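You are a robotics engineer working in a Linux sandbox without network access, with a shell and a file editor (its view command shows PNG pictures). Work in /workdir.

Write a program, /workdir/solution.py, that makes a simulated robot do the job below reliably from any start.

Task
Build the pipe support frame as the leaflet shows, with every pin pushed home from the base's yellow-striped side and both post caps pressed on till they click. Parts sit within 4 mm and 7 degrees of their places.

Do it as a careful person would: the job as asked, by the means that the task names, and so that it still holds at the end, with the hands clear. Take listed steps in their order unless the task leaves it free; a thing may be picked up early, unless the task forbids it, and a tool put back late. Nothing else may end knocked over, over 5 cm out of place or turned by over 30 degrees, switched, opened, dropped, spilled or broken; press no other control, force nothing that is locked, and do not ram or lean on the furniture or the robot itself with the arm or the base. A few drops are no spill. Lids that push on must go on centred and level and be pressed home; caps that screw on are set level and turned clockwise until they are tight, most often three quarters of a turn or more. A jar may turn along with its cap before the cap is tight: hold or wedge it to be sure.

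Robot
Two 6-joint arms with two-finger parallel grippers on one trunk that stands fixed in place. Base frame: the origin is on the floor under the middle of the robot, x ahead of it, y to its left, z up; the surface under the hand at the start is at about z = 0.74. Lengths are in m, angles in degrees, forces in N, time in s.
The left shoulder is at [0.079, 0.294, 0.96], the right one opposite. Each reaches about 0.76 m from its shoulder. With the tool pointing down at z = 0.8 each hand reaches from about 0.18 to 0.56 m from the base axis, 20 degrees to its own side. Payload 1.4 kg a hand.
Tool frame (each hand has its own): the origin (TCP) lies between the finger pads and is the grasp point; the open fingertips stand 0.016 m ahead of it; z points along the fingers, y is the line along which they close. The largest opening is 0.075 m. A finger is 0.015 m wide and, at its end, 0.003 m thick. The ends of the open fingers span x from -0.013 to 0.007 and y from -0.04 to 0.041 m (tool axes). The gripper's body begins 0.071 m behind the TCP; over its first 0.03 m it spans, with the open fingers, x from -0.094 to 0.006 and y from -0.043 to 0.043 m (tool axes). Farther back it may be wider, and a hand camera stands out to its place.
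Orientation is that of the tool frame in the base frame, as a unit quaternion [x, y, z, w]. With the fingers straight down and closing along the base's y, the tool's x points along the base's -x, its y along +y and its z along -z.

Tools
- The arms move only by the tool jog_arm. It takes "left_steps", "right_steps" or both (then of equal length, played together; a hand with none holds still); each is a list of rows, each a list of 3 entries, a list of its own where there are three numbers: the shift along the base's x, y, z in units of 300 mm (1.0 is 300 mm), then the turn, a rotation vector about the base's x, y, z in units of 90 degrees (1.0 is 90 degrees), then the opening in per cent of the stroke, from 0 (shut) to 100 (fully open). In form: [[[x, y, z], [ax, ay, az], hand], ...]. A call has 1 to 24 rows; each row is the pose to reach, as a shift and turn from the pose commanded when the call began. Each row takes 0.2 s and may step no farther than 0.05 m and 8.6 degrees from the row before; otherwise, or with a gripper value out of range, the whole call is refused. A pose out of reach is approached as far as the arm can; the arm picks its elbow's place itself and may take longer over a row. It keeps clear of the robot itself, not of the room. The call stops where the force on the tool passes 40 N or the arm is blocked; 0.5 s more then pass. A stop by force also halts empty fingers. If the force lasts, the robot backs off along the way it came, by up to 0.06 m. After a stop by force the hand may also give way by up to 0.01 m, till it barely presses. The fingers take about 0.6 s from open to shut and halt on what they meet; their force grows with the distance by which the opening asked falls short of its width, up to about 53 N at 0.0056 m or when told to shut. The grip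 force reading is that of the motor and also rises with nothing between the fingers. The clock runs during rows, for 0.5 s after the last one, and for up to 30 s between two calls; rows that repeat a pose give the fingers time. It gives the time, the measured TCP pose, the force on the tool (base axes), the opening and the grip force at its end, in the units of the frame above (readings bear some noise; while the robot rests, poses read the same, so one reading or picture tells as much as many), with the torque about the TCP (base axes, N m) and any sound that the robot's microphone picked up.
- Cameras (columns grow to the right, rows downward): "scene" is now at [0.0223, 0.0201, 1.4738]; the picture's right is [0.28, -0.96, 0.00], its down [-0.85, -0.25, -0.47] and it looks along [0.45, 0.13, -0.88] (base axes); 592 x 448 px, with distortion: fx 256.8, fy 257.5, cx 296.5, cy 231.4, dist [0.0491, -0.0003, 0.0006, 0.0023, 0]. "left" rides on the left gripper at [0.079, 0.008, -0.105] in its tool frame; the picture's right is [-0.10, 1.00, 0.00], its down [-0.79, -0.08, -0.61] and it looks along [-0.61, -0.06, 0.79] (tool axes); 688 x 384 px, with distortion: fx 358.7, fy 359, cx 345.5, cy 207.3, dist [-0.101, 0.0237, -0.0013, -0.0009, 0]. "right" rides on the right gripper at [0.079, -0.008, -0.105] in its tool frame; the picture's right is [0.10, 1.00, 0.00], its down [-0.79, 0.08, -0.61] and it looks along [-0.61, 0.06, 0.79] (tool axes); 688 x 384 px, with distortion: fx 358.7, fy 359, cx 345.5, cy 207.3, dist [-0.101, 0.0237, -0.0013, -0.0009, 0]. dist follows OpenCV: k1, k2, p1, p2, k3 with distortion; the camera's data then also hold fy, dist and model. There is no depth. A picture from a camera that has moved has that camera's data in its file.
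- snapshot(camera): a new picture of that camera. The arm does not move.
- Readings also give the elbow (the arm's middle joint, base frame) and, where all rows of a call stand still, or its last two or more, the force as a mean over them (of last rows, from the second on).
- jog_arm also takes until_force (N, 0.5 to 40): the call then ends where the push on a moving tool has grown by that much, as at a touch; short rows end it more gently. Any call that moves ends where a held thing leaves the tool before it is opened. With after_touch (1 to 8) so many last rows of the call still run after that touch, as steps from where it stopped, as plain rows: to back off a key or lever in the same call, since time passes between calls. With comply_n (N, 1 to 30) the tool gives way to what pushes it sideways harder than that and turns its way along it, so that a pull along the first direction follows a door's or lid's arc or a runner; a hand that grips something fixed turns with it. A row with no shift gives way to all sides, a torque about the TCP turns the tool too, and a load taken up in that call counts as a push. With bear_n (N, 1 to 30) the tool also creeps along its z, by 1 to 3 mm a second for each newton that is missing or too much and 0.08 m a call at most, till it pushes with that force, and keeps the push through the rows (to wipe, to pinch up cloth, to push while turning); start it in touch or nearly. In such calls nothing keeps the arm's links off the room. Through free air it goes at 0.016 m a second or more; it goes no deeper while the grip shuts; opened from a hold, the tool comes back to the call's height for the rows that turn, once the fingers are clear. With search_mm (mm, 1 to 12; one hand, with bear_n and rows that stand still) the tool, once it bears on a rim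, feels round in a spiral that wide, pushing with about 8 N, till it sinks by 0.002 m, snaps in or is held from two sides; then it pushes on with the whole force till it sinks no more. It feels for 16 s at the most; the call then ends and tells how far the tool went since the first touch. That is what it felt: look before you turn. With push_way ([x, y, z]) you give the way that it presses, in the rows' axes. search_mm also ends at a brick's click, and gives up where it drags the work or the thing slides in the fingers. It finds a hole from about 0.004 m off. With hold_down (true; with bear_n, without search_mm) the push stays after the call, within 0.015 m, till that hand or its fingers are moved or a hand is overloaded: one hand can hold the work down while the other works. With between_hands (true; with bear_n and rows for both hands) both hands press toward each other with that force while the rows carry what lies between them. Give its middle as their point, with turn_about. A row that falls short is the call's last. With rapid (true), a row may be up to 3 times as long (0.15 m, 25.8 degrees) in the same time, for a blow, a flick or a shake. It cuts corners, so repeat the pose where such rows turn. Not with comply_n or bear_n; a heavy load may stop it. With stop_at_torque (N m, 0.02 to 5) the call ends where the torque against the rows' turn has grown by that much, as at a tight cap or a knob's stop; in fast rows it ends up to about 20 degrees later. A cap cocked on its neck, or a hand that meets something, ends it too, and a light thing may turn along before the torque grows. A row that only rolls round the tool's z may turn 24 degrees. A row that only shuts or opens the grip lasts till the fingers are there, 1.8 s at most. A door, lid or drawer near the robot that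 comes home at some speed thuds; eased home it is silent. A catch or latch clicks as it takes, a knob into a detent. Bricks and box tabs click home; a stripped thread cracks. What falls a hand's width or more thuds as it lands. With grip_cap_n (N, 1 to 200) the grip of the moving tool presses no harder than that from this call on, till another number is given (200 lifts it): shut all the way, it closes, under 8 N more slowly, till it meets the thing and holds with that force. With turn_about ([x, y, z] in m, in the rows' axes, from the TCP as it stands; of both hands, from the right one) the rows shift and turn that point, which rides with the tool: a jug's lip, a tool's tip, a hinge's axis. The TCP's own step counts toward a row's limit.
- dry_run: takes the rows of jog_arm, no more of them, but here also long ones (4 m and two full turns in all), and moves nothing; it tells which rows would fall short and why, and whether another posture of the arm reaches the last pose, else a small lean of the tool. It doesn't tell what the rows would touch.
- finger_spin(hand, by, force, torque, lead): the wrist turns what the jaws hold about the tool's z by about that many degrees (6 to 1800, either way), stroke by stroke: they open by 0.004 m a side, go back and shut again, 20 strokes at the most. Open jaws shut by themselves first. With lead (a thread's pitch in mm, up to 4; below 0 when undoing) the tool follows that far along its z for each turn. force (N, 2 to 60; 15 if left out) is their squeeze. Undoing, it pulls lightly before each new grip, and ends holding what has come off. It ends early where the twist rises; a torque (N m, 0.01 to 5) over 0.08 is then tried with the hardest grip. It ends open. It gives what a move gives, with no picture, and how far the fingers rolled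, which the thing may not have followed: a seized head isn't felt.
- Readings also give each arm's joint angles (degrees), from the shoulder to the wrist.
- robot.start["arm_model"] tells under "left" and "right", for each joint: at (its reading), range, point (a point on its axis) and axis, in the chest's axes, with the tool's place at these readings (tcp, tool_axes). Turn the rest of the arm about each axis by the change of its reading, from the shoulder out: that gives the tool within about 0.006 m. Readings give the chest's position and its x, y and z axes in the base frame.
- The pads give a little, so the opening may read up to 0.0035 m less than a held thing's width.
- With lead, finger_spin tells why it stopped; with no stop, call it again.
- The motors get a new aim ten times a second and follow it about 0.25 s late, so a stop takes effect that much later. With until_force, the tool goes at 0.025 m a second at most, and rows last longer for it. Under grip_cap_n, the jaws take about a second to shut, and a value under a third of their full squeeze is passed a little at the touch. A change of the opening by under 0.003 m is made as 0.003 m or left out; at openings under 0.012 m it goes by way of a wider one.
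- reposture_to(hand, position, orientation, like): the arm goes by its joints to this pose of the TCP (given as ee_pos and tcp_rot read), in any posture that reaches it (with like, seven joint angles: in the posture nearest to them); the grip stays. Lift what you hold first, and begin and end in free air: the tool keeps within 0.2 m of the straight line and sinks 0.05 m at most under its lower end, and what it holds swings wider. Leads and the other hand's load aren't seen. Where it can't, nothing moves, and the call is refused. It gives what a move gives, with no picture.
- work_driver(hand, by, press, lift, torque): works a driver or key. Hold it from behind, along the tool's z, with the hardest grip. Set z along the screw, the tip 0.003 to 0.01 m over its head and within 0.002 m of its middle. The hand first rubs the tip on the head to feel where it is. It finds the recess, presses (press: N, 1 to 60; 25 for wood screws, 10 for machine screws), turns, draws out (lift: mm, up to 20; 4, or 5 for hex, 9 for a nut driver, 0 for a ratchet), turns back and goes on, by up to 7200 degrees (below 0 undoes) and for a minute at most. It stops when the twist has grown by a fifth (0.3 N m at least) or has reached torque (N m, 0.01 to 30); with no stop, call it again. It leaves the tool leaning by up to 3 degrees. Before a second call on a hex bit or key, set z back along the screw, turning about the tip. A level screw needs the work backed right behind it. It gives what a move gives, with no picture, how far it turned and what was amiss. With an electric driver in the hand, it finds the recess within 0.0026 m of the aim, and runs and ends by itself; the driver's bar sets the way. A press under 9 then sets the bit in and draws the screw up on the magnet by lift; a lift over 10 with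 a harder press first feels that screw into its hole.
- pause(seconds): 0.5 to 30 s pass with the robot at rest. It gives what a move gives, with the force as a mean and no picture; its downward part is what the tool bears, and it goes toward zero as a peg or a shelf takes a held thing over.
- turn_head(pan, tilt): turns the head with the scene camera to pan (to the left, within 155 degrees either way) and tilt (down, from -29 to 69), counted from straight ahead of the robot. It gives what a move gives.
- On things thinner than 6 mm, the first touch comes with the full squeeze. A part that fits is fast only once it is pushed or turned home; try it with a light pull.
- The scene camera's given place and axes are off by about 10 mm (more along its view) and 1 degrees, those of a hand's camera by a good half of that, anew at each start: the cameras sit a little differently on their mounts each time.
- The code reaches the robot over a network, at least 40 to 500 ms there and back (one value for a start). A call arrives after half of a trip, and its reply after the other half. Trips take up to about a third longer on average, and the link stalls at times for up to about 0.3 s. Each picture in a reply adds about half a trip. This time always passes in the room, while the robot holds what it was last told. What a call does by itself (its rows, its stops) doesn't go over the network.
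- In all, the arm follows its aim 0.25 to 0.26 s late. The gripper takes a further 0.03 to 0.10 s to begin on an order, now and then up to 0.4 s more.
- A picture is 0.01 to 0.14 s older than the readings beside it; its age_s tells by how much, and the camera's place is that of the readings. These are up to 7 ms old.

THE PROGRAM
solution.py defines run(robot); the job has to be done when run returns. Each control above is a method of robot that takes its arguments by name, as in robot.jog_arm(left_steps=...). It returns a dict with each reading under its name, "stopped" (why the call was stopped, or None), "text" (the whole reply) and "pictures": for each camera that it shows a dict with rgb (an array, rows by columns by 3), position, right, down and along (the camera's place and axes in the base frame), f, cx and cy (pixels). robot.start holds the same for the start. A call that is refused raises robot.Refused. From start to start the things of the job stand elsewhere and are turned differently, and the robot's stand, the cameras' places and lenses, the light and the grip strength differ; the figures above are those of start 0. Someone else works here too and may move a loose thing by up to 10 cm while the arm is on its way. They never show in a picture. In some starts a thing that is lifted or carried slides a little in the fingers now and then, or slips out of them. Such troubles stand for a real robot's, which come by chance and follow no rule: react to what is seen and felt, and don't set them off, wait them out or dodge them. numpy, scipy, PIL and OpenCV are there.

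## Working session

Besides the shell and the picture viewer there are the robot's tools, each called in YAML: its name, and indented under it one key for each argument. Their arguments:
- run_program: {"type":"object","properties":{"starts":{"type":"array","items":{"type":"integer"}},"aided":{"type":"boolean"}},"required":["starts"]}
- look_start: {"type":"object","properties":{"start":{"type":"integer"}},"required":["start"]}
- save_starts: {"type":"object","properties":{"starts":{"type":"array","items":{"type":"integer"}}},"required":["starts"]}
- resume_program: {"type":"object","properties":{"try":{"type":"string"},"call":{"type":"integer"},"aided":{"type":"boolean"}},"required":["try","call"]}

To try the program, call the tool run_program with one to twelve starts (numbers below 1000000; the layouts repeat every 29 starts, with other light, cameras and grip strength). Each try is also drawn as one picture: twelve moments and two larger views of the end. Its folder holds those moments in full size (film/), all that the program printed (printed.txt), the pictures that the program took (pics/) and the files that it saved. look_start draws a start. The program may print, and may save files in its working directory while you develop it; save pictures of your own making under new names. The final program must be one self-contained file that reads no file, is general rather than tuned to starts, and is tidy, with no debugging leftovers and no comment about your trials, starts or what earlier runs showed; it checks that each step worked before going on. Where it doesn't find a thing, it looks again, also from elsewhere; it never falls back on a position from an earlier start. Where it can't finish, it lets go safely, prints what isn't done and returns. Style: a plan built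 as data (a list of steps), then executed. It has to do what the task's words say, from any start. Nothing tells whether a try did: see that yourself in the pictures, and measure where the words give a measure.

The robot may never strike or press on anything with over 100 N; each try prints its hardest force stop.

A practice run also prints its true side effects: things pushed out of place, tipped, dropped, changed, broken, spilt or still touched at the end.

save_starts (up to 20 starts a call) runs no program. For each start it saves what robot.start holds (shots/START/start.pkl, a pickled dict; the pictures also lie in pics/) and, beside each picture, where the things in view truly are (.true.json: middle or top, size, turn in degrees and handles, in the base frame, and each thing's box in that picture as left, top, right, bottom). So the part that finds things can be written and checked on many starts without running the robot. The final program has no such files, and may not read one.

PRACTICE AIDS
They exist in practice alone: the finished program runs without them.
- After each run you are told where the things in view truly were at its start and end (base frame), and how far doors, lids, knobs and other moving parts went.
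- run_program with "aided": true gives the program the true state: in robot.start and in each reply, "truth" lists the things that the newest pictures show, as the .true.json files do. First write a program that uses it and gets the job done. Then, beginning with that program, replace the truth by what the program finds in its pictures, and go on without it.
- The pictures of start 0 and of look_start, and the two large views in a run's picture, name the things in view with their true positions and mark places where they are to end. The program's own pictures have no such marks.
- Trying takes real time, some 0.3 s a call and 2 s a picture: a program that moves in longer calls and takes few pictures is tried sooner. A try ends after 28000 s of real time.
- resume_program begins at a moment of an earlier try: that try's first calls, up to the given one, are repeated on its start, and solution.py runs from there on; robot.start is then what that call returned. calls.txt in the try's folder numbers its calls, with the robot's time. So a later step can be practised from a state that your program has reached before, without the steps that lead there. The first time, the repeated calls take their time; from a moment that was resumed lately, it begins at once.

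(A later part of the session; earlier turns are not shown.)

```bash
cd /workdir && ls && ls runs | tail -20 && wc -l src/*.py && cat tools/dv && cat tools/build.sh
```

```text
pics
runs
shots
solution.py
src
start0
tools
view
041_start368
041_start369
041_start370
041_start371
042_start372
042_start373
042_start374
042_start375
042_start376
042_start377
043_start373
044_start373
045_start378
045_start379
045_start380
045_start381
045_start382
045_start383
045_start384
045_start385
   126 src/10_geom.py
   134 src/20_shape.py
   177 src/25_parts.py
   117 src/27_robot.py
   183 src/30_fit.py
    74 src/40_belief.py
    91 src/45_space.py
   287 src/50_arm.py
   254 src/55_bench.py
   185 src/60_grips.py
   223 src/62_find.py
   297 src/65_survey.py
   316 src/70_handle.py
   169 src/75_base.py
   379 src/78_build.py
    46 src/85_plan.py
  3058 total
#!/bin/bash
cd /workdir; tools/build.sh tools/tail.py tools/svlog.py tools/svrep.py "$@"; tools/py -c "compile(open('solution.py').read(),'s','exec')"
#!/bin/bash
cat /workdir/src/[0-9]*.py "$@" > /workdir/solution.py
```

```bash
cd /workdir && cat src/25_parts.py && cat src/60_grips.py
```

```text
# ---------------------------------------------------------------- the parts (mm)

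POST_X = 100
PLATE = 12
SOCKET_HALF, SOCKET_TOP = 19.5, 57
POST_HALF, POST_LENGTH = 15, 190
POST_HOLES = (30, 65, 100, 135, 170)
RINGED_HOLES = (65, 135)
HOLE = 4.5
PIN_HEAD, PIN_SHOULDER, PIN_TIP = -18, -8, 42
BAR_HEIGHT = 30
CRADLE_LEGS = 12
CAP_PLUG, CAP_HEIGHT, PLUG_WIDTH = 9, 23, 25
RACK_SEATS = [shift(0, y * MM, 0.023) for y in (-52, 0, 52)]
LEAFLET_LENGTH, LEAFLET_LEAN = 297, 20


def square(x, half, low, high):
    return (x - half, x + half), (-half, half), (low, high)


def base_shape():
    """Origin under the plate's middle, x along it, the striped side towards -y."""
    s = Shape(4, ((-140, 140), (-55, 55), (0, PLATE)),
              *[square(x, SOCKET_HALF, PLATE, SOCKET_TOP) for x in (-POST_X, POST_X)])
    s.solids.append(box((-140, 140), (-55, 55), (2, PLATE)))
    s.frame((0, 0), (140, 55), PLATE, 1, radius=0.5)
    s.line((-140, 55, 2), (140, 55, 2), -EZ, EY, 0.5, BLUER)
    for way in (-1, 1):
        s.line((-131, -55.5, 7 + 3.5 * way), (131, -55.5, 7 + 3.5 * way), -EY, way * EZ, 0, YELLOWER, s.DECAL)
        s.line((131 * way, -55.5, 3.5), (131 * way, -55.5, 10.5), -EY, way * EX, 0, YELLOWER, s.DECAL)
    for x in (-POST_X, POST_X):
        s.line((1.4 * x, -55, 2), (1.4 * x, 55, 2), -EZ, np.sign(x) * EX, 0.5, BLUER)
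        s.tube((x, 0), SOCKET_HALF, 16, PLATE, 54)
        s.tube((x, 0), SOCKET_HALF, SOCKET_HALF - 1, 54, SOCKET_TOP)
        s.frame((x, 0), SOCKET_HALF, SOCKET_TOP, 1)
        s.frame((x, 0), SOCKET_HALF, PLATE, 1)
        s.frame((x, 0), 16, 54.3, 1, -1)
        s.uprights((x, 0), SOCKET_HALF, PLATE, SOCKET_TOP)
        for side in (-1, 1):
            s.circle((x, side * SOCKET_HALF, PLATE + POST_HOLES[0]), side * EY, HOLE)
    return s


def drilled(s):
    """Gives a shape the holes and rings of a post."""
    for way, z in itertools.product((EX, -EX, EY, -EY), POST_HOLES):
        s.circle(way * POST_HALF + z * EZ, way, HOLE)
        if z in RINGED_HOLES:
            s.circle(way * POST_HALF + z * EZ, way, 8.35, REDDER)
    return s


def post_shape():
    """Origin under the foot."""
    s = Shape(3.5, square(0, POST_HALF, 0, POST_LENGTH))
    s.tube((0, 0), POST_HALF, 12.5, 3, POST_LENGTH)
    s.uprights((0, 0), POST_HALF, 6, POST_LENGTH, radius=1.5)
    s.frame((0, 0), POST_HALF, POST_LENGTH, 1)
    s.frame((0, 0), 12.5, POST_LENGTH, 1, -1)
    s.frame((0, 0), POST_HALF, 6, 1, cue=DARKER, kind=s.DECAL)
    return drilled(s)


def bar_shape():
    """Origin under the middle, x along the bar."""
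    s = Shape(3.5, ((-80, 80), (-15, 15), (0, BAR_HEIGHT)), *[square(x, 20, 0, BAR_HEIGHT) for x in (-POST_X, POST_X)])
    s.solids.append(box((-80, 80), (-15, 15), (0, BAR_HEIGHT)))
    for x in (-POST_X, POST_X):
        s.tube((x, 0), 20, 16.2, 0, BAR_HEIGHT)
        s.frame((x, 0), 20, BAR_HEIGHT, 1)
        s.frame((x, 0), 16.2, BAR_HEIGHT, 1, -1)
        s.frame((x, 0), 20, 0, -1)
        s.uprights((x, 0), 20, 0, BAR_HEIGHT)
    for side in (-1, 1):
        s.line((-80, side * 15, BAR_HEIGHT), (80, side * 15, BAR_HEIGHT), EZ, side * EY, 3)
        s.line((-80, side * 15, 0), (80, side * 15, 0), -EZ, side * EY, 3)
    for x in (-50, 0, 50):
        s.circle((x, 0, BAR_HEIGHT), EZ, HOLE, DARKER)
        for side in (-1, 1):
            s.circle((x, side * 15, BAR_HEIGHT / 2), side * EY, HOLE)
    return s


def pin_shape():
    """Origin in the middle of its length, x towards the tip."""
    s = Shape(1.5, ((-PIN_TIP, PIN_HEAD), (-8, 8), (-8, 8)), ((PIN_HEAD, PIN_TIP), (-4, 4), (-4, 4)))
    turns = np.arange(12) * np.pi / 6
    for low, high, r in ((-40, -20, 8.8), (-20, PIN_SHOULDER, 4.8), (PIN_SHOULDER, 36, 3.3)):
        s.solids.append(Solid([np.array([x, r * np.cos(t), r * np.sin(t)]) * MM for x in (low, high) for t in turns]))
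    s.barrel((-40, 0, 0), (-20, 0, 0), 9, REDDER)
    s.barrel((PIN_HEAD, 0, 0), (PIN_SHOULDER, 0, 0), 4.8)
    s.barrel((PIN_SHOULDER, 0, 0), (36, 0, 0), 3.5)
    s.barrel((38, 0, 0), (40, 0, 0), 2.7)
    s.circle((-PIN_TIP, 0, 0), -EX, 7.4, REDDER, s.SHARP, (0, 50))
    s.circle((-40, 0, 0), -EX, 9, REDDER, s.SHARP, (50, 90))
    s.circle((-20, 0, 0), EX, 9, ANY, s.SHARP, (50, 90))
    s.circle((PIN_HEAD, 0, 0), EX, 7.4, REDDER, s.SHARP, (0, 50))
    s.circle((PIN_TIP, 0, 0), EX, 1.8, ANY, s.SHARP, (0, 74))
    return s


def cradle_shape():
    """Origin under the middle, x along the bar that it straddles."""
    s = Shape(2, ((-22, 22), (-19.5, 19.5), (0, 30)))
    for a in (-1, 1):
        profile = ((0, CRADLE_LEGS), (22, CRADLE_LEGS), (22, 30), (16, 30), (0, 18.5))
        s.solids += [Solid([np.array([a * x, y, z]) * MM for y in (-19.5, 19.5) for x, z in profile]),
                     box((-22, 22), (a * 16.4, a * 19.5), (0, CRADLE_LEGS))]
        slope = unit([-a * 11.5, 0, 16])
        s.line((a * 22, -19.5, 30), (a * 22, 19.5, 30), EZ, a * EX, 0, BLUER)
        s.line((a * 16, -19.5, 30), (a * 16, 19.5, 30), EZ, slope, 0, BLUER)
        s.line((a * 22, -16, CRADLE_LEGS), (a * 22, 16, CRADLE_LEGS), -EZ, a * EX, 0, BLUER)
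        s.line((-22, a * 19.5, 0), (22, a * 19.5, 0), -EZ, a * EY, 0, BLUER)
        for b in (-1, 1):
            s.line((0, b * 19.5, 18.5), (a * 16, b * 19.5, 30), slope, b * EY, 0, BLUER)
            s.line((a * 16, b * 19.5, 30), (a * 22, b * 19.5, 30), EZ, b * EY, 0, BLUER)
    s.uprights((0, 0), np.array([22, 19.5]), 0, 30, 0, BLUER)
    return s


def cap_shape():
    """Origin under the plug."""
    s = Shape(2, square(0, 18, CAP_PLUG, CAP_HEIGHT), square(0, PLUG_WIDTH / 2, 0, CAP_PLUG))
    s.solids += [box(*square(0, 17.6, CAP_PLUG + 0.4, CAP_HEIGHT - 0.4)), box(*square(0, 12, 0.5, CAP_PLUG))]
    s.frame((0, 0), 18, CAP_HEIGHT, 1, radius=1.5)
    s.frame((0, 0), 18, CAP_PLUG, -1, radius=1.5, cue=DARKER)
    s.uprights((0, 0), 18, CAP_PLUG, CAP_HEIGHT, 1.5, DARKER)
    s.frame((0, 0), PLUG_WIDTH / 2, 0, -1, radius=2, cue=DARKER)
    s.uprights((0, 0), PLUG_WIDTH / 2, 1, CAP_PLUG, 0, DARKER)
    return s


def rack_shape(seats=()):
    """Origin on the table under the middle pin, x towards the pins' tips."""
    blocks = ((-47.5, 47.5), (-83, 83), (0, 5)), ((-36, -22), (-70, 70), (5, 14)), ((10, 22), (-70, 70), (5, 24))
    s = Shape(4, *blocks)
    s.solids += [box(*limits) for limits in blocks[:2]]
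    s.frame((0, 0), (47.5, 83), 5, 1)
    for x, y in itertools.product((-41.5, 41.5), (-76, 76)):
        s.circle((x, y, 5.5), EZ, 4, BLUER)
    for seat in seats:
        s.include(pin_shape(), seat[:3, 3])
    return s


def holder_shape():
    """Origin under the middle."""
    s = Shape(3, square(0, 34, 0, 5), square(0, 21, 5, 36))
    s.solids.append(box(*square(0, 34, 0, 5)))
    s.tube((0, 0), 21, 18, 5, 36)
    s.frame((0, 0), 34, 5, 1)
    s.frame((0, 0), 21, 36, 1)
    s.frame((0, 0), 18, 36, 1, -1)
    for x, y in itertools.product((-28, 28), repeat=2):
        s.circle((x, y, 5.5), EZ, 4, BLUER)
    return s


def leaflet_shape():
    """Origin in the middle of the sheet's lower edge, z up the sheet, its back towards x."""
    sheet = (0, 4), (-210, 210), (0, LEAFLET_LENGTH)
    s = Shape(6, sheet, ((4, 120), (-200, 200), (40, 200)))
    s.solids.append(box(*sheet))
    corners = [(0, -210, 0), (0, -210, LEAFLET_LENGTH), (0, 210, LEAFLET_LENGTH), (0, 210, 0)]
    for a, b, out in zip(corners, corners[1:] + corners[:1], (-EY, EZ, EY, -EZ)):
        s.line(a, b, -EX, out, kind=s.DECAL)
    return s


SHAPES = {"base": base_shape(), "post": post_shape(), "bar": bar_shape(), "pin": pin_shape(),
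          "cradle": cradle_shape(), "cap": cap_shape(), "rack": rack_shape(), "holder": holder_shape(),
          "leaflet": leaflet_shape()}
FULL_RACK = rack_shape(RACK_SEATS)
DRILLING = drilled(Shape(3.5))


# ---------------------------------------------------------------- ways to hold the parts, and their places

PAD = np.array([-1, 0, 6]) * MM
FINGERTIP = np.array([1, 0, 16]) * MM
FINGER_END = np.array([(-4, 0, 16), (7, 0, 16)]) * MM
JAWS = {"y": np.eye(4), "-y": spin(EZ, 180), "x": spin(EZ, 90), "z": spin(EX, 90), "-z": spin(EX, -90)}


class Grips:
    """The ways to hold or push a kind of part: the tool's poses in its axes, its widths there (mm) and their costs.

    Each way comes from a spot (point in mm, axis along which the jaws close, width, cost) and a lean
    about that axis. The twins are the turns that leave the part looking the same.
    """

    def __init__(self, spots, leans, best_lean, twins, contact=PAD):
        ways = [(pose(np.array(point) * MM) @ JAWS[axis] @ tool_turn(0, lean) @ pose(-contact), width,
                 cost + min(((abs(lean) - best_lean) / 50) ** 2, 2))
                for point, axis, width, cost in spots for lean in leans]
        self.holds, self.widths, self.costs = map(np.array, zip(*ways))
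        self.twins, self.every = np.array(twins), np.ones(len(ways), bool)


def turns_about(axis, count):
    return [spin(axis, 360 * i / count) for i in range(count)]


# How far (degrees) the jaws may be off level, and turned off a part's faces, as they close on a part
# that is to be built in, carried aside, or only dragged.
LEVEL = np.array([(0, 0)])
CANTS = np.array([(0, 0), (-9, 0), (9, 0)])
AWKWARD = np.array([sign * np.array(off) for off in ((17, 0), (25, 0), (0, 12), (0, 24)) for sign in (-1, 1)])
ALL_ROUND = range(-170, 181, 10)
GRIPS = {
    "post": Grips([((0, 0, z), "y", 30, cost) for z, cost in ((168, 0), (148, 0), (117, 0.2), (85, 0.5))],
                  ALL_ROUND, 20, turns_about(EZ, 4)),
    "bar": Grips([*(((side * x, 0, 18), "y", 30, (x / 35) ** 2) for side in (-1, 1) for x in (15, 30, 40, 50, 58)),
                  *(((x, 11, 15), "-z", 30, 8 + (x / 35) ** 2) for x in (-35, 0, 35))],
                 (-40, -32, *range(-24, 25, 4), 32, 40), 0,
                 [turn @ flip for turn in turns_about(EZ, 2) for flip in (np.eye(4), shift(z=0.03) @ spin(EX, 180))]),
    "pin": Grips([((-33, 0, 5), "y", 18, 0), ((-36, 0, 5), "y", 18, 0.5), ((-34, 0, 7.5), "y", 18, 1),
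                  ((-30, 0, 7.5), "-y", 18, 1)],
                 (-30, -20, -10, 0, 10, *range(20, 51, 5)), 35, turns_about(EX, 36)),
    "cradle": Grips([((0, 0, 20), "y", 39, 0), ((0, 0, 27), "x", 44, 0.3),
                     ((12, 0, 5), "y", 39, 3), ((-12, 0, 20), "y", 39, 3), ((0, 0, 14), "x", 44, 3),
                     ((0, 15, 5), "x", 44, 4), ((0, -15, 5), "x", 44, 4),
                     *(((x, y, 15), axis, 30, 4) for x, y in ((17, 15), (-17, 15), (17, -15)) for axis in ("z", "-z"))],
                    ALL_ROUND, 10, turns_about(EZ, 2)),
    "cap": Grips([((0, 0, 18), "y", 36, 0), ((14, 0, 7), "y", 36, 3), ((9, 0, 24), "y", 36, 4),
                  *(((7, 0, CAP_HEIGHT / 2), axis, CAP_HEIGHT, 4) for axis in ("z", "-z"))],
                 ALL_ROUND, 10, turns_about(EZ, 4)),
}
PUSHES = {
    "post": Grips([((0, 0, POST_LENGTH), "y", 24, 0)], range(-20, 21, 10), 0, turns_about(EZ, 4), FINGERTIP),
    "bar": Grips([((x, 0, BAR_HEIGHT), "y", 12, abs(x) / 10) for x in (-30, -15, 15, 30)],
                 range(-30, 31, 10), 0, turns_about(EZ, 2), FINGERTIP),
    "pin": Grips([((-PIN_TIP - 2, 0, 0), "y", 0, 0)], range(30, 76, 5), 55, turns_about(EX, 36), FINGERTIP),
    "cradle": Grips([((0, 0, 22), "y", 0, 0)], range(-30, 31, 10), 0, turns_about(EZ, 4), FINGERTIP),
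    "cap": Grips([((0, 0, CAP_HEIGHT), "y", 0, 0)], range(-20, 21, 5), 0, turns_about(EZ, 24), FINGERTIP),
}
# How each kind can lie on the table; the first is the one from which it is built in.
RESTS = {
    "post": [np.eye(4), shift(-0.095, 0, 0.015) @ spin(EY, 90)],
    "bar": [np.eye(4), shift(0, 0.015, 0.02) @ spin(EX, 90)],
    "pin": [shift(z=0.0069) @ spin(EY, 5.6)],
    "cradle": [np.eye(4), shift(z=0.03) @ spin(EX, 180), shift(0, 0.015, 0.0195) @ spin(EX, 90),
               shift(0.015, 0, 0.022) @ spin(EY, -90)],
    "cap": [np.eye(4), shift(z=0.023) @ spin(EX, 180), shift(0.012, 0, 0.018) @ spin(EY, -90)],
}


@dataclass(eq=False)
class Slot:
    """A part's place in the base's axes. It slides in by `travel` (m) along `way`, led by the parts in `led_by`."""
    name: str
    kind: str
    place: np.ndarray
    way: np.ndarray
    travel: float
    led_by: tuple = ()
    part: Thing = None


def post_slot(side):
    return Slot(f"{SIDES[side]} post", "post", shift(side * POST_X * MM, 0, PLATE * MM), -EZ, (SOCKET_TOP - PLATE) * MM)


def pin_slot(post, hole):
    in_socket = PLATE + hole < SOCKET_TOP
    face = SOCKET_HALF if in_socket else POST_HALF
    place = post.place @ shift(0, (-face - PIN_SHOULDER) * MM, hole * MM) @ spin(EZ, 90)
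    return Slot(f"pin at {hole} mm in the {post.name}", "pin", place, EY, (PIN_TIP - PIN_SHOULDER) * MM,
                () if in_socket else (post,))


def bar_slot(name, posts, hole):
    place = shift(z=(PLATE + hole + HOLE) * MM)
    return Slot(f"{name} crossbar", "bar", place, -EZ, (POST_LENGTH - hole - HOLE) * MM, posts)


def cradle_slot(bar):
    place = bar.place @ shift(z=(BAR_HEIGHT - CRADLE_LEGS) * MM)
    return Slot(f"cradle on the {bar.name}", "cradle", place, -EZ, CRADLE_LEGS * MM, (bar,))


def cap_slot(post):
    place = post.place @ shift(z=(POST_LENGTH - CAP_PLUG) * MM)
    return Slot(f"cap on the {post.name}", "cap", place, -EZ, CAP_PLUG * MM, (post,))


SIDES = {-1: "left", 1: "right"}


def leaflet_slots():
    """The places in the order in which the leaflet fills them."""
    posts = tuple(post_slot(side) for side in SIDES)
    lower, upper = (bar_slot(name, posts, hole) for name, hole in zip(("lower", "upper"), RINGED_HOLES))
    return [*posts,
            *(pin_slot(post, POST_HOLES[0]) for post in posts),
            *(pin_slot(post, RINGED_HOLES[0]) for post in posts),
            lower,
            cradle_slot(lower),
            *(pin_slot(post, RINGED_HOLES[1]) for post in posts),
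            upper,
            cradle_slot(upper),
            *(cap_slot(post) for post in posts)]


HOVER = 0.012
PLAY = 14


def by_width(grips, chosen, rate):
    """Costs for the chosen ways to hold, rated in groups of one width; inf for the others."""
    costs = None
    for width in np.unique(grips.widths[chosen]):
        group = np.flatnonzero(chosen & (grips.widths == width))
        found = rate(grips.holds[group], width)
        costs = np.full((len(chosen), *found.shape[1:]), np.inf) if costs is None else costs
        costs[group] = found
    return costs


def pick_sweeps(place, holds, twins, cants):
    """Tool poses up from a part at place, by hold, twin, cant, way out and distance. Steep jaws grip less deep."""
    tools = place @ twins @ holds[:, None]
    axes = unit(np.cross(tools[..., :3, 1], EZ))
    turns = (axes[:, :, None] * cants[:, :1] + EZ * cants[:, 1:]) * DEG
    turns = Rotation.from_rotvec(turns.reshape(-1, 3)).as_matrix()
    canted = np.repeat(tools[:, :, None], len(cants), axis=2) @ pose(PAD)
    canted[..., :3, :3] = turns.reshape(*canted.shape[:3], 3, 3) @ canted[..., :3, :3]
    backs = shifts(-PAD - 0.5 * MM * np.maximum(np.abs(cants[:, :1]) - CANTS.max(), 0) * EZ)
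    return ways_out((canted @ backs).reshape(-1, 4, 4), 0.05).reshape(*tools.shape[:2], len(cants), 3, 4, 4, 4)


def pick_costs(arm, grips, place, obstacles, chosen, cants):
    """What it costs to take a part from place, by hold, twin, cant and way in."""
    def rate(holds, width):
        sweeps = pick_sweeps(place, holds, grips.twins, cants)
        cost = np.full(sweeps.shape[:4], np.inf)
        jaws = sweeps[:, :, 0, 0, 0, 2, :3]
        live = (np.abs(jaws[..., 1]) < (0.3 if len(grips.twins) > 4 else 0.72)) & (jaws[..., 2] < 0.1)
        if live.any():
            rated = arm.rate(sweeps[live].reshape(-1, 4, 4, 4), obstacles, width + PLAY)
            cost[live] = rated.reshape(-1, *cost.shape[2:])
        return cost + (8 * jaws[..., 1, None, None]) ** 2 + ((cants / (9, 15)) ** 2).sum(axis=1, keepdims=True)

    return by_width(grips, chosen, rate)


def put_sweeps(goals, way, travel, holds):
    """Tool poses from a part's goals back out of its place, by hold, goal and distance."""
    backs = shifts(-way * np.r_[np.linspace(0, travel, 2 + int(travel / 0.03)), travel + HOVER][:, None])
    return backs @ (goals @ holds[:, None])[:, :, None]


def put_costs(arm, grips, goals, way, travel, obstacles, chosen, least=LEEWAY):
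    """What it costs to bring a part to each of some goals, by hold and goal."""
    def rate(holds, width):
        sweeps = put_sweeps(goals, way, travel, holds)
        return arm.rate(sweeps.reshape(-1, *sweeps.shape[2:]), obstacles, width + 8, least).reshape(sweeps.shape[:2])

    return by_width(grips, chosen, rate)
```

```bash
cd /workdir && cat src/78_build.py src/85_plan.py
```

```text
# ---------------------------------------------------------------- building the frame

@dataclass
class Fitting:
    """How a kind of part goes into its place. Lengths are in mm."""
    noses: list         # the points that go in first
    sure: float         # the doubt about them that will do for a try
    pitch: float        # between the spots that are tried when they miss
    enough: float       # how far short of home the part may be let go
    home: float         # how far short of home it may seem to be
    seated: np.ndarray  # how it may lie in its place
    forces: tuple       # the presses (N) that are tried in turn to bring it home


FITTINGS = {
    "post": Fitting([(0, 0, 0)], 1.3, 4, 7, 2.5, spread((0.7, 0.7, 2), (0.8, 0.8, 1.5)), (4, 8)),
    "pin": Fitting([(PIN_TIP, 0, 0)], 0.8, 3, 12, 1.5, spread((3, 0.7, 0.7), (0.1, 1.5, 1.5)), (4, 8, 12)),
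    "bar": Fitting([(-POST_X, 0, 0), (POST_X, 0, 0)], 0.5, 1.5, 7, 2, spread((1, 1, 2), (2, 0.7, 0.5)), (4, 8)),
    "cradle": Fitting([(0, 0, 0)], 0.8, 3, 6, 2, spread((1.5, 1, 2), (2, 1, 2)), (4, 8)),
    "cap": Fitting([(0, 0, 0)], 0.6, 1.8, 5.5, 3, spread((1, 1, 2), (2, 2, 2)), (30, 34, 36)),
}
PERCHED = "cradle", "cap"
ASKEW = 7, 2.8, 6
SHOVED = spread((1.5, 1.5, 0.01), (0.01, 0.01, 0.7))
ROCKED = spread((0.2, 0.2, 0.01), (0.3, 0.3, 0.3))
SITES = [(x, y, skew) for x in (0.445, 0.46, 0.43)
         for y, skew in ((0.03, 8), (0, 8), (0.045, 0), (-0.03, 8), (0.02, 18))]
EASY = 20
AROUND = [radius * np.array([np.cos(a * DEG), np.sin(a * DEG)])
          for radius, first in ((1, 0), (1.75, 30)) for a in first + np.array([0, 180, 60, 240, 120, 300])]


class Builder(Handler):
    def __init__(self, bench, slots):
        super().__init__(bench)
        self.slots = slots

    @property
    def base(self):
        return self.bench.of_kind("base")[0]

    def goal(self, slot):
        """Where the slot truly is, going by the parts that lead to it."""
        place = slot.place
        leaders = [self.belief.means[leader.part] for leader in slot.led_by]
        if len(leaders) == 1:
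            place = leaders[0] @ inverse(slot.led_by[0].place) @ place
        elif leaders:
            left, right = (apply(leader, POST_LENGTH * MM * EZ) for leader in leaders)
            turn = np.arctan2(*(right - left)[1::-1])
            place = pose((*(left + right)[:2] / 2, place[2, 3]), EZ * turn)
        return self.bench.place(self.base) @ place

    def way(self, slot):
        return self.bench.place(self.base)[:3, :3] @ slot.way

    def leaders(self, slot):
        return [leader.part for leader in slot.led_by] or [self.base]

    def around(self, slot):
        return [self.base, *(leader.part for leader in slot.led_by)]

    # ------------------------------------------------------------ getting ready

    def ease(self, place):
        """What the hardest places would cost the hands with the base standing at place; inf if one is out of reach."""
        loose = [thing for thing in self.bench.things if thing.loose]
        arms, standing, total = self.bench.arms, [(place, self.base.shape.bulk)], 0
        if self.bench.gap_to_fixtures(self.base, place) < 0.01:
            return np.inf
        for slot in self.slots:
            goal, way, grips = place @ slot.place, place[:3, :3] @ slot.way, GRIPS[slot.kind]
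            if slot.kind != "cap" and np.isfinite(total):
                obstacles = self.bench.obstacles(but=[self.base, *loose], more=standing)
                total += min((put_costs(arm, grips, goal @ grips.twins, way, slot.travel, obstacles, grips.costs < 1.8)
                              + grips.costs[:, None]).min() for arm in arms)
            if slot.kind == "pin" and np.isfinite(total):
                pushes = PUSHES["pin"]
                goals = goal @ pushes.twins
                costs = (put_costs(arm, pushes, goals, way, 0.02, obstacles, pushes.every) for arm in arms)
                total += 0 if any(np.isfinite(cost).any() for cost in costs) else np.inf
            standing.append((goal, SHAPES[slot.kind].bulk))
        return total

    def choose_site(self):
        """The pose (x, y, yaw) in which the frame is best built: the base's own, if that will do."""
        place = self.bench.place(self.base)
        here = np.array([*place[:2, 3], heading(place)])
        if abs(wrap(here[2] + 90)) < 30 and self.ease(place) < EASY:
            return here
        middle = np.mean([self.bench.place(rack)[1, 3] for rack in self.bench.of_kind("rack")])
        side, rated = np.sign(middle), []
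        for x, y, skew in SITES:
            site = np.array([x, middle + side * y, -90 - side * skew])
            rated.append((self.ease(flat_pose(*site)), site))
            if rated[-1][0] < EASY:
                break
        cost, site = min(rated, key=lambda pair: pair[0])
        if np.isinf(cost):
            raise Setback("there is no room to build")
        return site

    def set_up_base(self):
        """Brings the base's striped side round to the robot, with free room about it."""
        if any(slot.part for slot in self.slots):
            return
        site = self.choose_site()
        mover, self.work_area = Mover(self.bench, self.base), [(flat_pose(*site), WORK_AREA)]
        if not mover.stands_at(site):
            hauls = mover.plan(site)
            self.clear(mover.swept(hauls))
            for haul in hauls:
                mover.haul(haul)
        if not mover.stands_at(site):
            raise Setback("the base hasn't reached its place")

    # ------------------------------------------------------------ bringing a part

    def costs_at(self, slot, but, least):
        """What each arm's holds cost if they are to bring a part into the slot, by hold and twin."""
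        grips = GRIPS[slot.kind]
        return {arm: put_costs(arm, grips, self.goal(slot) @ grips.twins, self.way(slot), slot.travel,
                               self.bench.obstacles(arm, but, arms=False), grips.every, least)
                for arm in self.bench.arms}

    def best_grasp(self, slot, parts, costs, but=()):
        later = {arm: cost.min(axis=1) for arm, cost in costs.items()}
        grasps = filter(None, (self.choose(part, later, but=but) for part in parts))
        return min(grasps, key=lambda g: g.cost + 3 * gap(self.bench.place(g.part), self.goal(slot))[0], default=None)

    def room_for(self, slot, arm, hold, costs):
        """The boxes that the hand and its load pass through at the slot."""
        grips = GRIPS[slot.kind]
        goal = self.goal(slot) @ grips.twins[costs[arm][hold].argmin()]
        tools = put_sweeps(goal[None], self.way(slot), slot.travel, grips.holds[[hold]])[0, 0]
        return arm.swept(tools) + [(tool @ inverse(grips.holds[hold]), SHAPES[slot.kind].bulk) for tool in tools]

    def fetch(self, slot):
        """Takes up a part for the slot, making room or laying it anew if need be; gives the arm that holds it."""
        least = LEEWAY
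        for _ in range(6):
            parts = [part for part in self.bench.of_kind(slot.kind) if part.loose]
            if not parts:
                raise Setback(f"no {slot.kind} is to be seen")
            costs = self.costs_at(slot, parts, least)
            if grasp := self.best_grasp(slot, parts, costs):
                self.take(grasp)
                return grasp.arm
            others = [part for part in self.bench.things if part.loose and part.kind != slot.kind]
            ideal = self.costs_at(slot, parts + others, least)
            if grasp := self.best_grasp(slot, parts, ideal, others):
                room = self.room_for(slot, grasp.arm, grasp.hold, ideal) + grasp.arm.swept(self.approach(grasp))
                self.clear(room, parts)
            elif not self.lay_anew(parts, {arm: cost.min(axis=1) for arm, cost in ideal.items()}):
                if not least:
                    break
                least = 0
        raise Setback(f"no {slot.kind} can be taken")

    def tool_for(self, arm, slot, twin, short):
        """The tool's pose with its load short of home by so many m."""
        return pose(-self.way(slot) * short) @ self.goal(slot) @ twin @ inverse(self.belief.means[arm.load])

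    def best_twin(self, arm, slot):
        twins, hold = GRIPS[slot.kind].twins, inverse(self.belief.means[arm.load])
        sweeps = put_sweeps(self.goal(slot) @ twins, self.way(slot), slot.travel, hold[None])[0]
        cost = arm.rate(sweeps, self.bench.obstacles(arm, arms=False), arm.width + 8, least=0)
        if np.isinf(cost.min()):
            raise Setback(f"the {slot.kind} sits badly in the fingers")
        return twins[(cost + 0.3 * np.abs(sweeps[:, 0, 2, 1])).argmin()]

    # ------------------------------------------------------------ putting it in

    def misfits(self, arm, slot):
        """For each nose of the load, the guess of how it stands to the nearest part that it is to meet."""
        found = []
        for nose in FITTINGS[slot.kind].noses:
            here = self.bench.guess(arm.load) @ pose(np.array(nose) * MM)
            leader = min(self.leaders(slot), key=lambda part: gap(self.bench.place(part), here.mean)[0])
            there = self.bench.guess(leader)
            found.append((there @ (inverse(there.mean) @ here.mean)).inverse() @ here)
        return found

    def doubts_at_mouth(self, arm, slot):
        across = np.eye(6)
        along = self.bench.place(arm.load)[:3, :3].T @ self.way(slot)
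        across[:3, :3] -= 0.7 * np.outer(along, along)
        return [size_of(across @ self.belief.doubt(guess) @ across.T) for guess in self.misfits(arm, slot)]

    def watch(self, eyes, arm, slot):
        """Looks at the load and the frame; gives whether the load sits as it did, and what was seen of the frame."""
        pictures = [self.bench.snap(eye) for eye in eyes]
        seen = {self.bench.measure(picture, thing) for picture in pictures for thing in self.around(slot)}
        return self.check_load(arm, pictures), seen

    def line_up(self, arm, slot, twin, wary):
        """Holds the load just before the slot's mouth, with the other hand's camera helping where need be."""
        helper, fitting = self.bench.other(arm), FITTINGS[slot.kind]
        steady_before, seen_before = self.watch([arm], arm, slot)
        arm.settle(self.tool_for(arm, slot, twin, slot.travel + 9 * MM), 1.5)
        steady, seen = self.watch([arm], arm, slot)
        steady, seen = steady and steady_before and not wary, seen | seen_before
        for _ in range(2):
            doubts = self.doubts_at_mouth(arm, slot)
            if max(doubts) < fitting.sure * MM and steady and True in seen:
                break
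            point = apply(self.bench.place(arm.load), np.array(fitting.noses[np.argmax(doubts)]) * MM)
            later = arm.bodies(arm.solve(self.tool_for(arm, slot, twin, 0)))
            view = self.bench.best_view(helper, point, [arm.load, *self.leaders(slot)], self.misfits(arm, slot), later)
            if view is None:
                break
            helper.reopen(STROKE)
            helper.travel(view)
            steady, more = self.watch([helper, arm], arm, slot)
            seen |= more
        if False in seen and True not in seen:
            self.base.credit = 0
            raise Setback("the frame isn't where it was")

    def feed(self, arm, slot):
        """Slides the load in, and tries a little aside or aslant where it is held up; gives how far short it stays."""
        fitting, way = FITTINGS[slot.kind], self.way(slot)
        twin = self.best_twin(arm, slot)
        arm.travel(self.tool_for(arm, slot, twin, slot.travel + HOVER))
        across = np.linalg.svd(way[None])[2][1:]
        mouth = slot.travel - np.arange(-0.5, 10, 2.5) * MM
        marks = np.r_[mouth[mouth > 0], beads(max(mouth[-1], 0), 0, 0.007)[1:], -np.arange(2, 8, 2) * MM]
        asides, slants, aside, slant = itertools.cycle(AROUND), itertools.cycle(AROUND), np.zeros(2), np.zeros(2)
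        for attempt in range(len(AROUND) + 2):
            self.line_up(arm, slot, twin, attempt > 0)
            noses = apply(self.belief.means[arm.load], np.array(fitting.noses) * MM)
            pivot = pose(apply(self.tool_for(arm, slot, twin, slot.travel), noses.mean(axis=0)))
            change = pivot @ pose(aside @ across * fitting.pitch * MM, slant @ across * 2.5 * DEG) @ inverse(pivot)
            goal, along = change @ self.tool_for(arm, slot, twin, 0), change[:3, :3] @ way
            arm.run_up(goal, along, slot.travel + 2.5 * MM)
            arm.retreat = pose(-along * (slot.travel + HOVER)) @ goal
            short = arm.probe(goal, along, marks, noses)
            if short < fitting.enough * MM:
                return short
            arm.back_out()
            self.loosen_load(arm, GRIPPED)
            for leader in slot.led_by:
                self.belief.loosen(leader.part, ROCKED)
            if attempt and short > slot.travel - 0.014:
                aside = next(asides)
            elif attempt:
                slant = next(slants)
        raise Setback(f"the {slot.kind} doesn't go in")

    def seat(self, slot, short):
        """Takes the slot's part to sit so far short of home, and the base to have been jarred a little."""
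        place = inverse(self.bench.place(self.base)) @ self.goal(slot)
        self.bench.put(slot.part, self.base, pose(-slot.way * max(short, 0)) @ place, FITTINGS[slot.kind].seated)
        self.belief.loosen(self.base, SHOVED)

    def mount(self, slot):
        """Fills a slot and makes sure that the part is home."""
        if not slot.part:
            arm = self.fetch(slot)
            self.bench.clicked = False
            short = self.feed(arm, slot)
            self.bench.other(arm).park()
            arm.set_grip(arm.width + 9)
            slot.part, arm.retreat = arm.load, None
            self.seat(slot, short)
            arm.withdraw()
        self.secure(slot)

    # ------------------------------------------------------------ making sure

    def inspect(self, slot, views):
        """Gives how far the part in a slot is short of home, aside (both in mm) and turned (degrees); None if unseen.

        It is looked at from elsewhere than some views, to which the new ones are added.
        """
        part, around = slot.part, self.around(slot)
        point = self.bench.place(part)[:3, 3] + (0.12 * EZ if slot.kind == "post" else 0)
        near, far = sorted(self.bench.arms, key=lambda arm: np.linalg.norm(arm.tool[:3, 3] - point))
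        for arm in (near, near, far):
            self.bench.other(arm).park()
            view = self.bench.best_view(arm, point, [part, *around], [self.belief[part]], unlike=views)
            if view is not None:
                views.append(view)
                arm.reopen(STROKE)
                arm.travel(view)
                if self.bench.look(arm, part, 6 * FITTINGS[slot.kind].seated, around):
                    off = step_between(self.goal(slot), self.bench.place(part))
                    way = slot.place[:3, :3].T @ slot.way
                    aside = np.linalg.norm(np.cross(off[:3], way))
                    return -off[:3] @ way / MM, aside / MM, np.linalg.norm(off[3:]) / DEG
        return None

    def examine(self, slot):
        """Inspects a part; gives how far it is short of home and turned. Two bad findings out of three give it up."""
        views, good, bad, expected = [], [], 0, self.belief.means[slot.part]
        while bad < 2:
            found = self.inspect(slot, views) or ((0, 0, 0) if self.clicked(slot) else None)
            if found and (slot.kind not in PERCHED or self.clicked(slot) or all(np.less(found, ASKEW))):
                good.append(found)
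                if len(good) > bad:
                    return np.mean(good, axis=0)[::2]
            else:
                bad += 1
            self.bench.put(slot.part, self.base, expected, FITTINGS[slot.kind].seated)
        self.vacate(slot)
        raise Setback(f"the {slot.name} doesn't sit in its place")

    def clicked(self, slot):
        return slot.kind == "cap" and self.bench.clicked

    def press(self, slot, force):
        """Pushes a part towards home with the fingertips, no harder than force."""
        part, pushes, way = slot.part, PUSHES[slot.kind], self.way(slot)
        place = self.bench.place(part)
        short = max((self.goal(slot) - place)[:3, 3] @ way, 0)
        homes = pose(way * short) @ place @ pushes.twins
        options = []
        for arm in self.bench.arms:
            obstacles = self.bench.obstacles(arm, [part], arms=False)
            costs = put_costs(arm, pushes, homes, way, short + 5 * MM, obstacles, pushes.every)
            costs += pushes.costs[:, None] + np.linalg.norm(arm.tool[:3, 3] - place[:3, 3])
            options.append((costs.min(), arm, *np.unravel_index(costs.argmin(), costs.shape)))
        cost, arm, hold, twin = min(options, key=lambda option: option[0])
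        if np.isinf(cost):
            raise Setback(f"no finger reaches the {slot.name}")
        goal = homes[twin] @ pushes.holds[hold]
        self.bench.other(arm).park()
        arm.reopen(pushes.widths[hold])
        arm.travel(pose(-way * (short + 5 * MM + HOVER)) @ goal)
        arm.retreat = arm.tool
        arm.run_up(goal, way, short + 5 * MM)
        short = arm.probe(goal, way, np.arange(short + 2 * MM, -0.012, -2.5 * MM), [FINGERTIP])
        touch = pose(-way * short) @ goal
        for push in np.arange(4, 1.8 * force, 4):
            felt = arm.push(arm.lean(touch, apply(touch, FINGERTIP), push * way), way)
            if self.bench.clicked or min(push, felt) >= force or gap(arm.tool, touch)[0] > (4 + 0.35 * push) * MM:
                break
        arm.swing(arm.solve(touch), touching=True, rows=3)
        arm.back_out()
        self.seat(slot, short)

    def vacate(self, slot):
        """Gives up the part in a slot. One that may still be perched there is felt for and taken off."""
        part, slot.part = slot.part, None
        self.bench.put(part, None, shift(z=5 * MM) @ self.goal(slot), spread(0, 0))
        grasp = slot.kind in PERCHED and self.choose(part)
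        if grasp:
            self.pluck(grasp)
        else:
            self.bench.lose(part)

    def secure(self, slot):
        """Inspects a part and presses it till it is home."""
        fitting = FITTINGS[slot.kind]
        for force in (*fitting.forces, None):
            short, turned = self.examine(slot)
            if short < (fitting.home if force else 3) and turned < 6 and (self.clicked(slot) or slot.kind != "cap"):
                return
            if force:
                self.press(slot, force)
        raise Setback(f"the {slot.name} isn't home")

    def let_go(self):
        """Frees both hands, puts down what they hold, and parks them."""
        for arm in self.bench.arms:
            if arm.load and arm.width < 8:
                self.bench.lose(arm.load)
            if not arm.load and arm.opening < arm.width:
                arm.set_grip(arm.width + 12)
            if arm.retreat is not None:
                arm.back_out()
        for arm in sorted(self.bench.arms, key=lambda arm: bool(arm.load)):
            if arm.load:
                self.unload(arm)
            if not arm.parked and arm.room(self.bench.obstacles(arm), arm.joints)[0] < 0.025:
                arm.withdraw()
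            arm.park()


# ---------------------------------------------------------------- the plan

@dataclass
class Step:
    name: str
    action: object
    recovery: tuple     # what is done before each new try
    tries: int = 8


def make_plan(builder, surveyor):
    afresh = builder.let_go, surveyor.look_round
    return [Step("find the parts", surveyor.first_look, ()),
            Step("calibrate the arms", surveyor.calibrate, (builder.let_go, surveyor.first_look)),
            Step("look at each part from close by", surveyor.look_closer, afresh),
            Step("set the base up with its striped side to the robot", builder.set_up_base, afresh),
            *(Step(f"fit the {slot.name}", partial(builder.mount, slot), (*afresh, builder.set_up_base))
              for slot in builder.slots),
            *(Step(f"check the {slot.name}", partial(builder.mount, slot), afresh)
              for kind in ("pin", "cradle") for slot in builder.slots if slot.kind == kind),
            Step("clear the hands", builder.let_go, ())]


def attempt(step, setbacks):
    """Carries a step out, starting afresh after each setback; gives whether it is done."""
    for count in range(step.tries):
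        try:
            for action in (*(step.recovery if count else ()), step.action):
                action()
            return True
        except setbacks as why:
            print(f"{step.name}: {why}")
    return False


def run(robot):
    bench = Bench(robot)
    plan, setbacks = make_plan(Builder(bench, leaflet_slots()), Surveyor(bench)), (Setback, robot.Refused)
    for index, step in enumerate(plan):
        if not attempt(step, setbacks):
            attempt(plan[-1], setbacks)
            print("Not done: " + "; ".join(step.name for step in plan[index:]))
            return
    print("The frame is built.")
```

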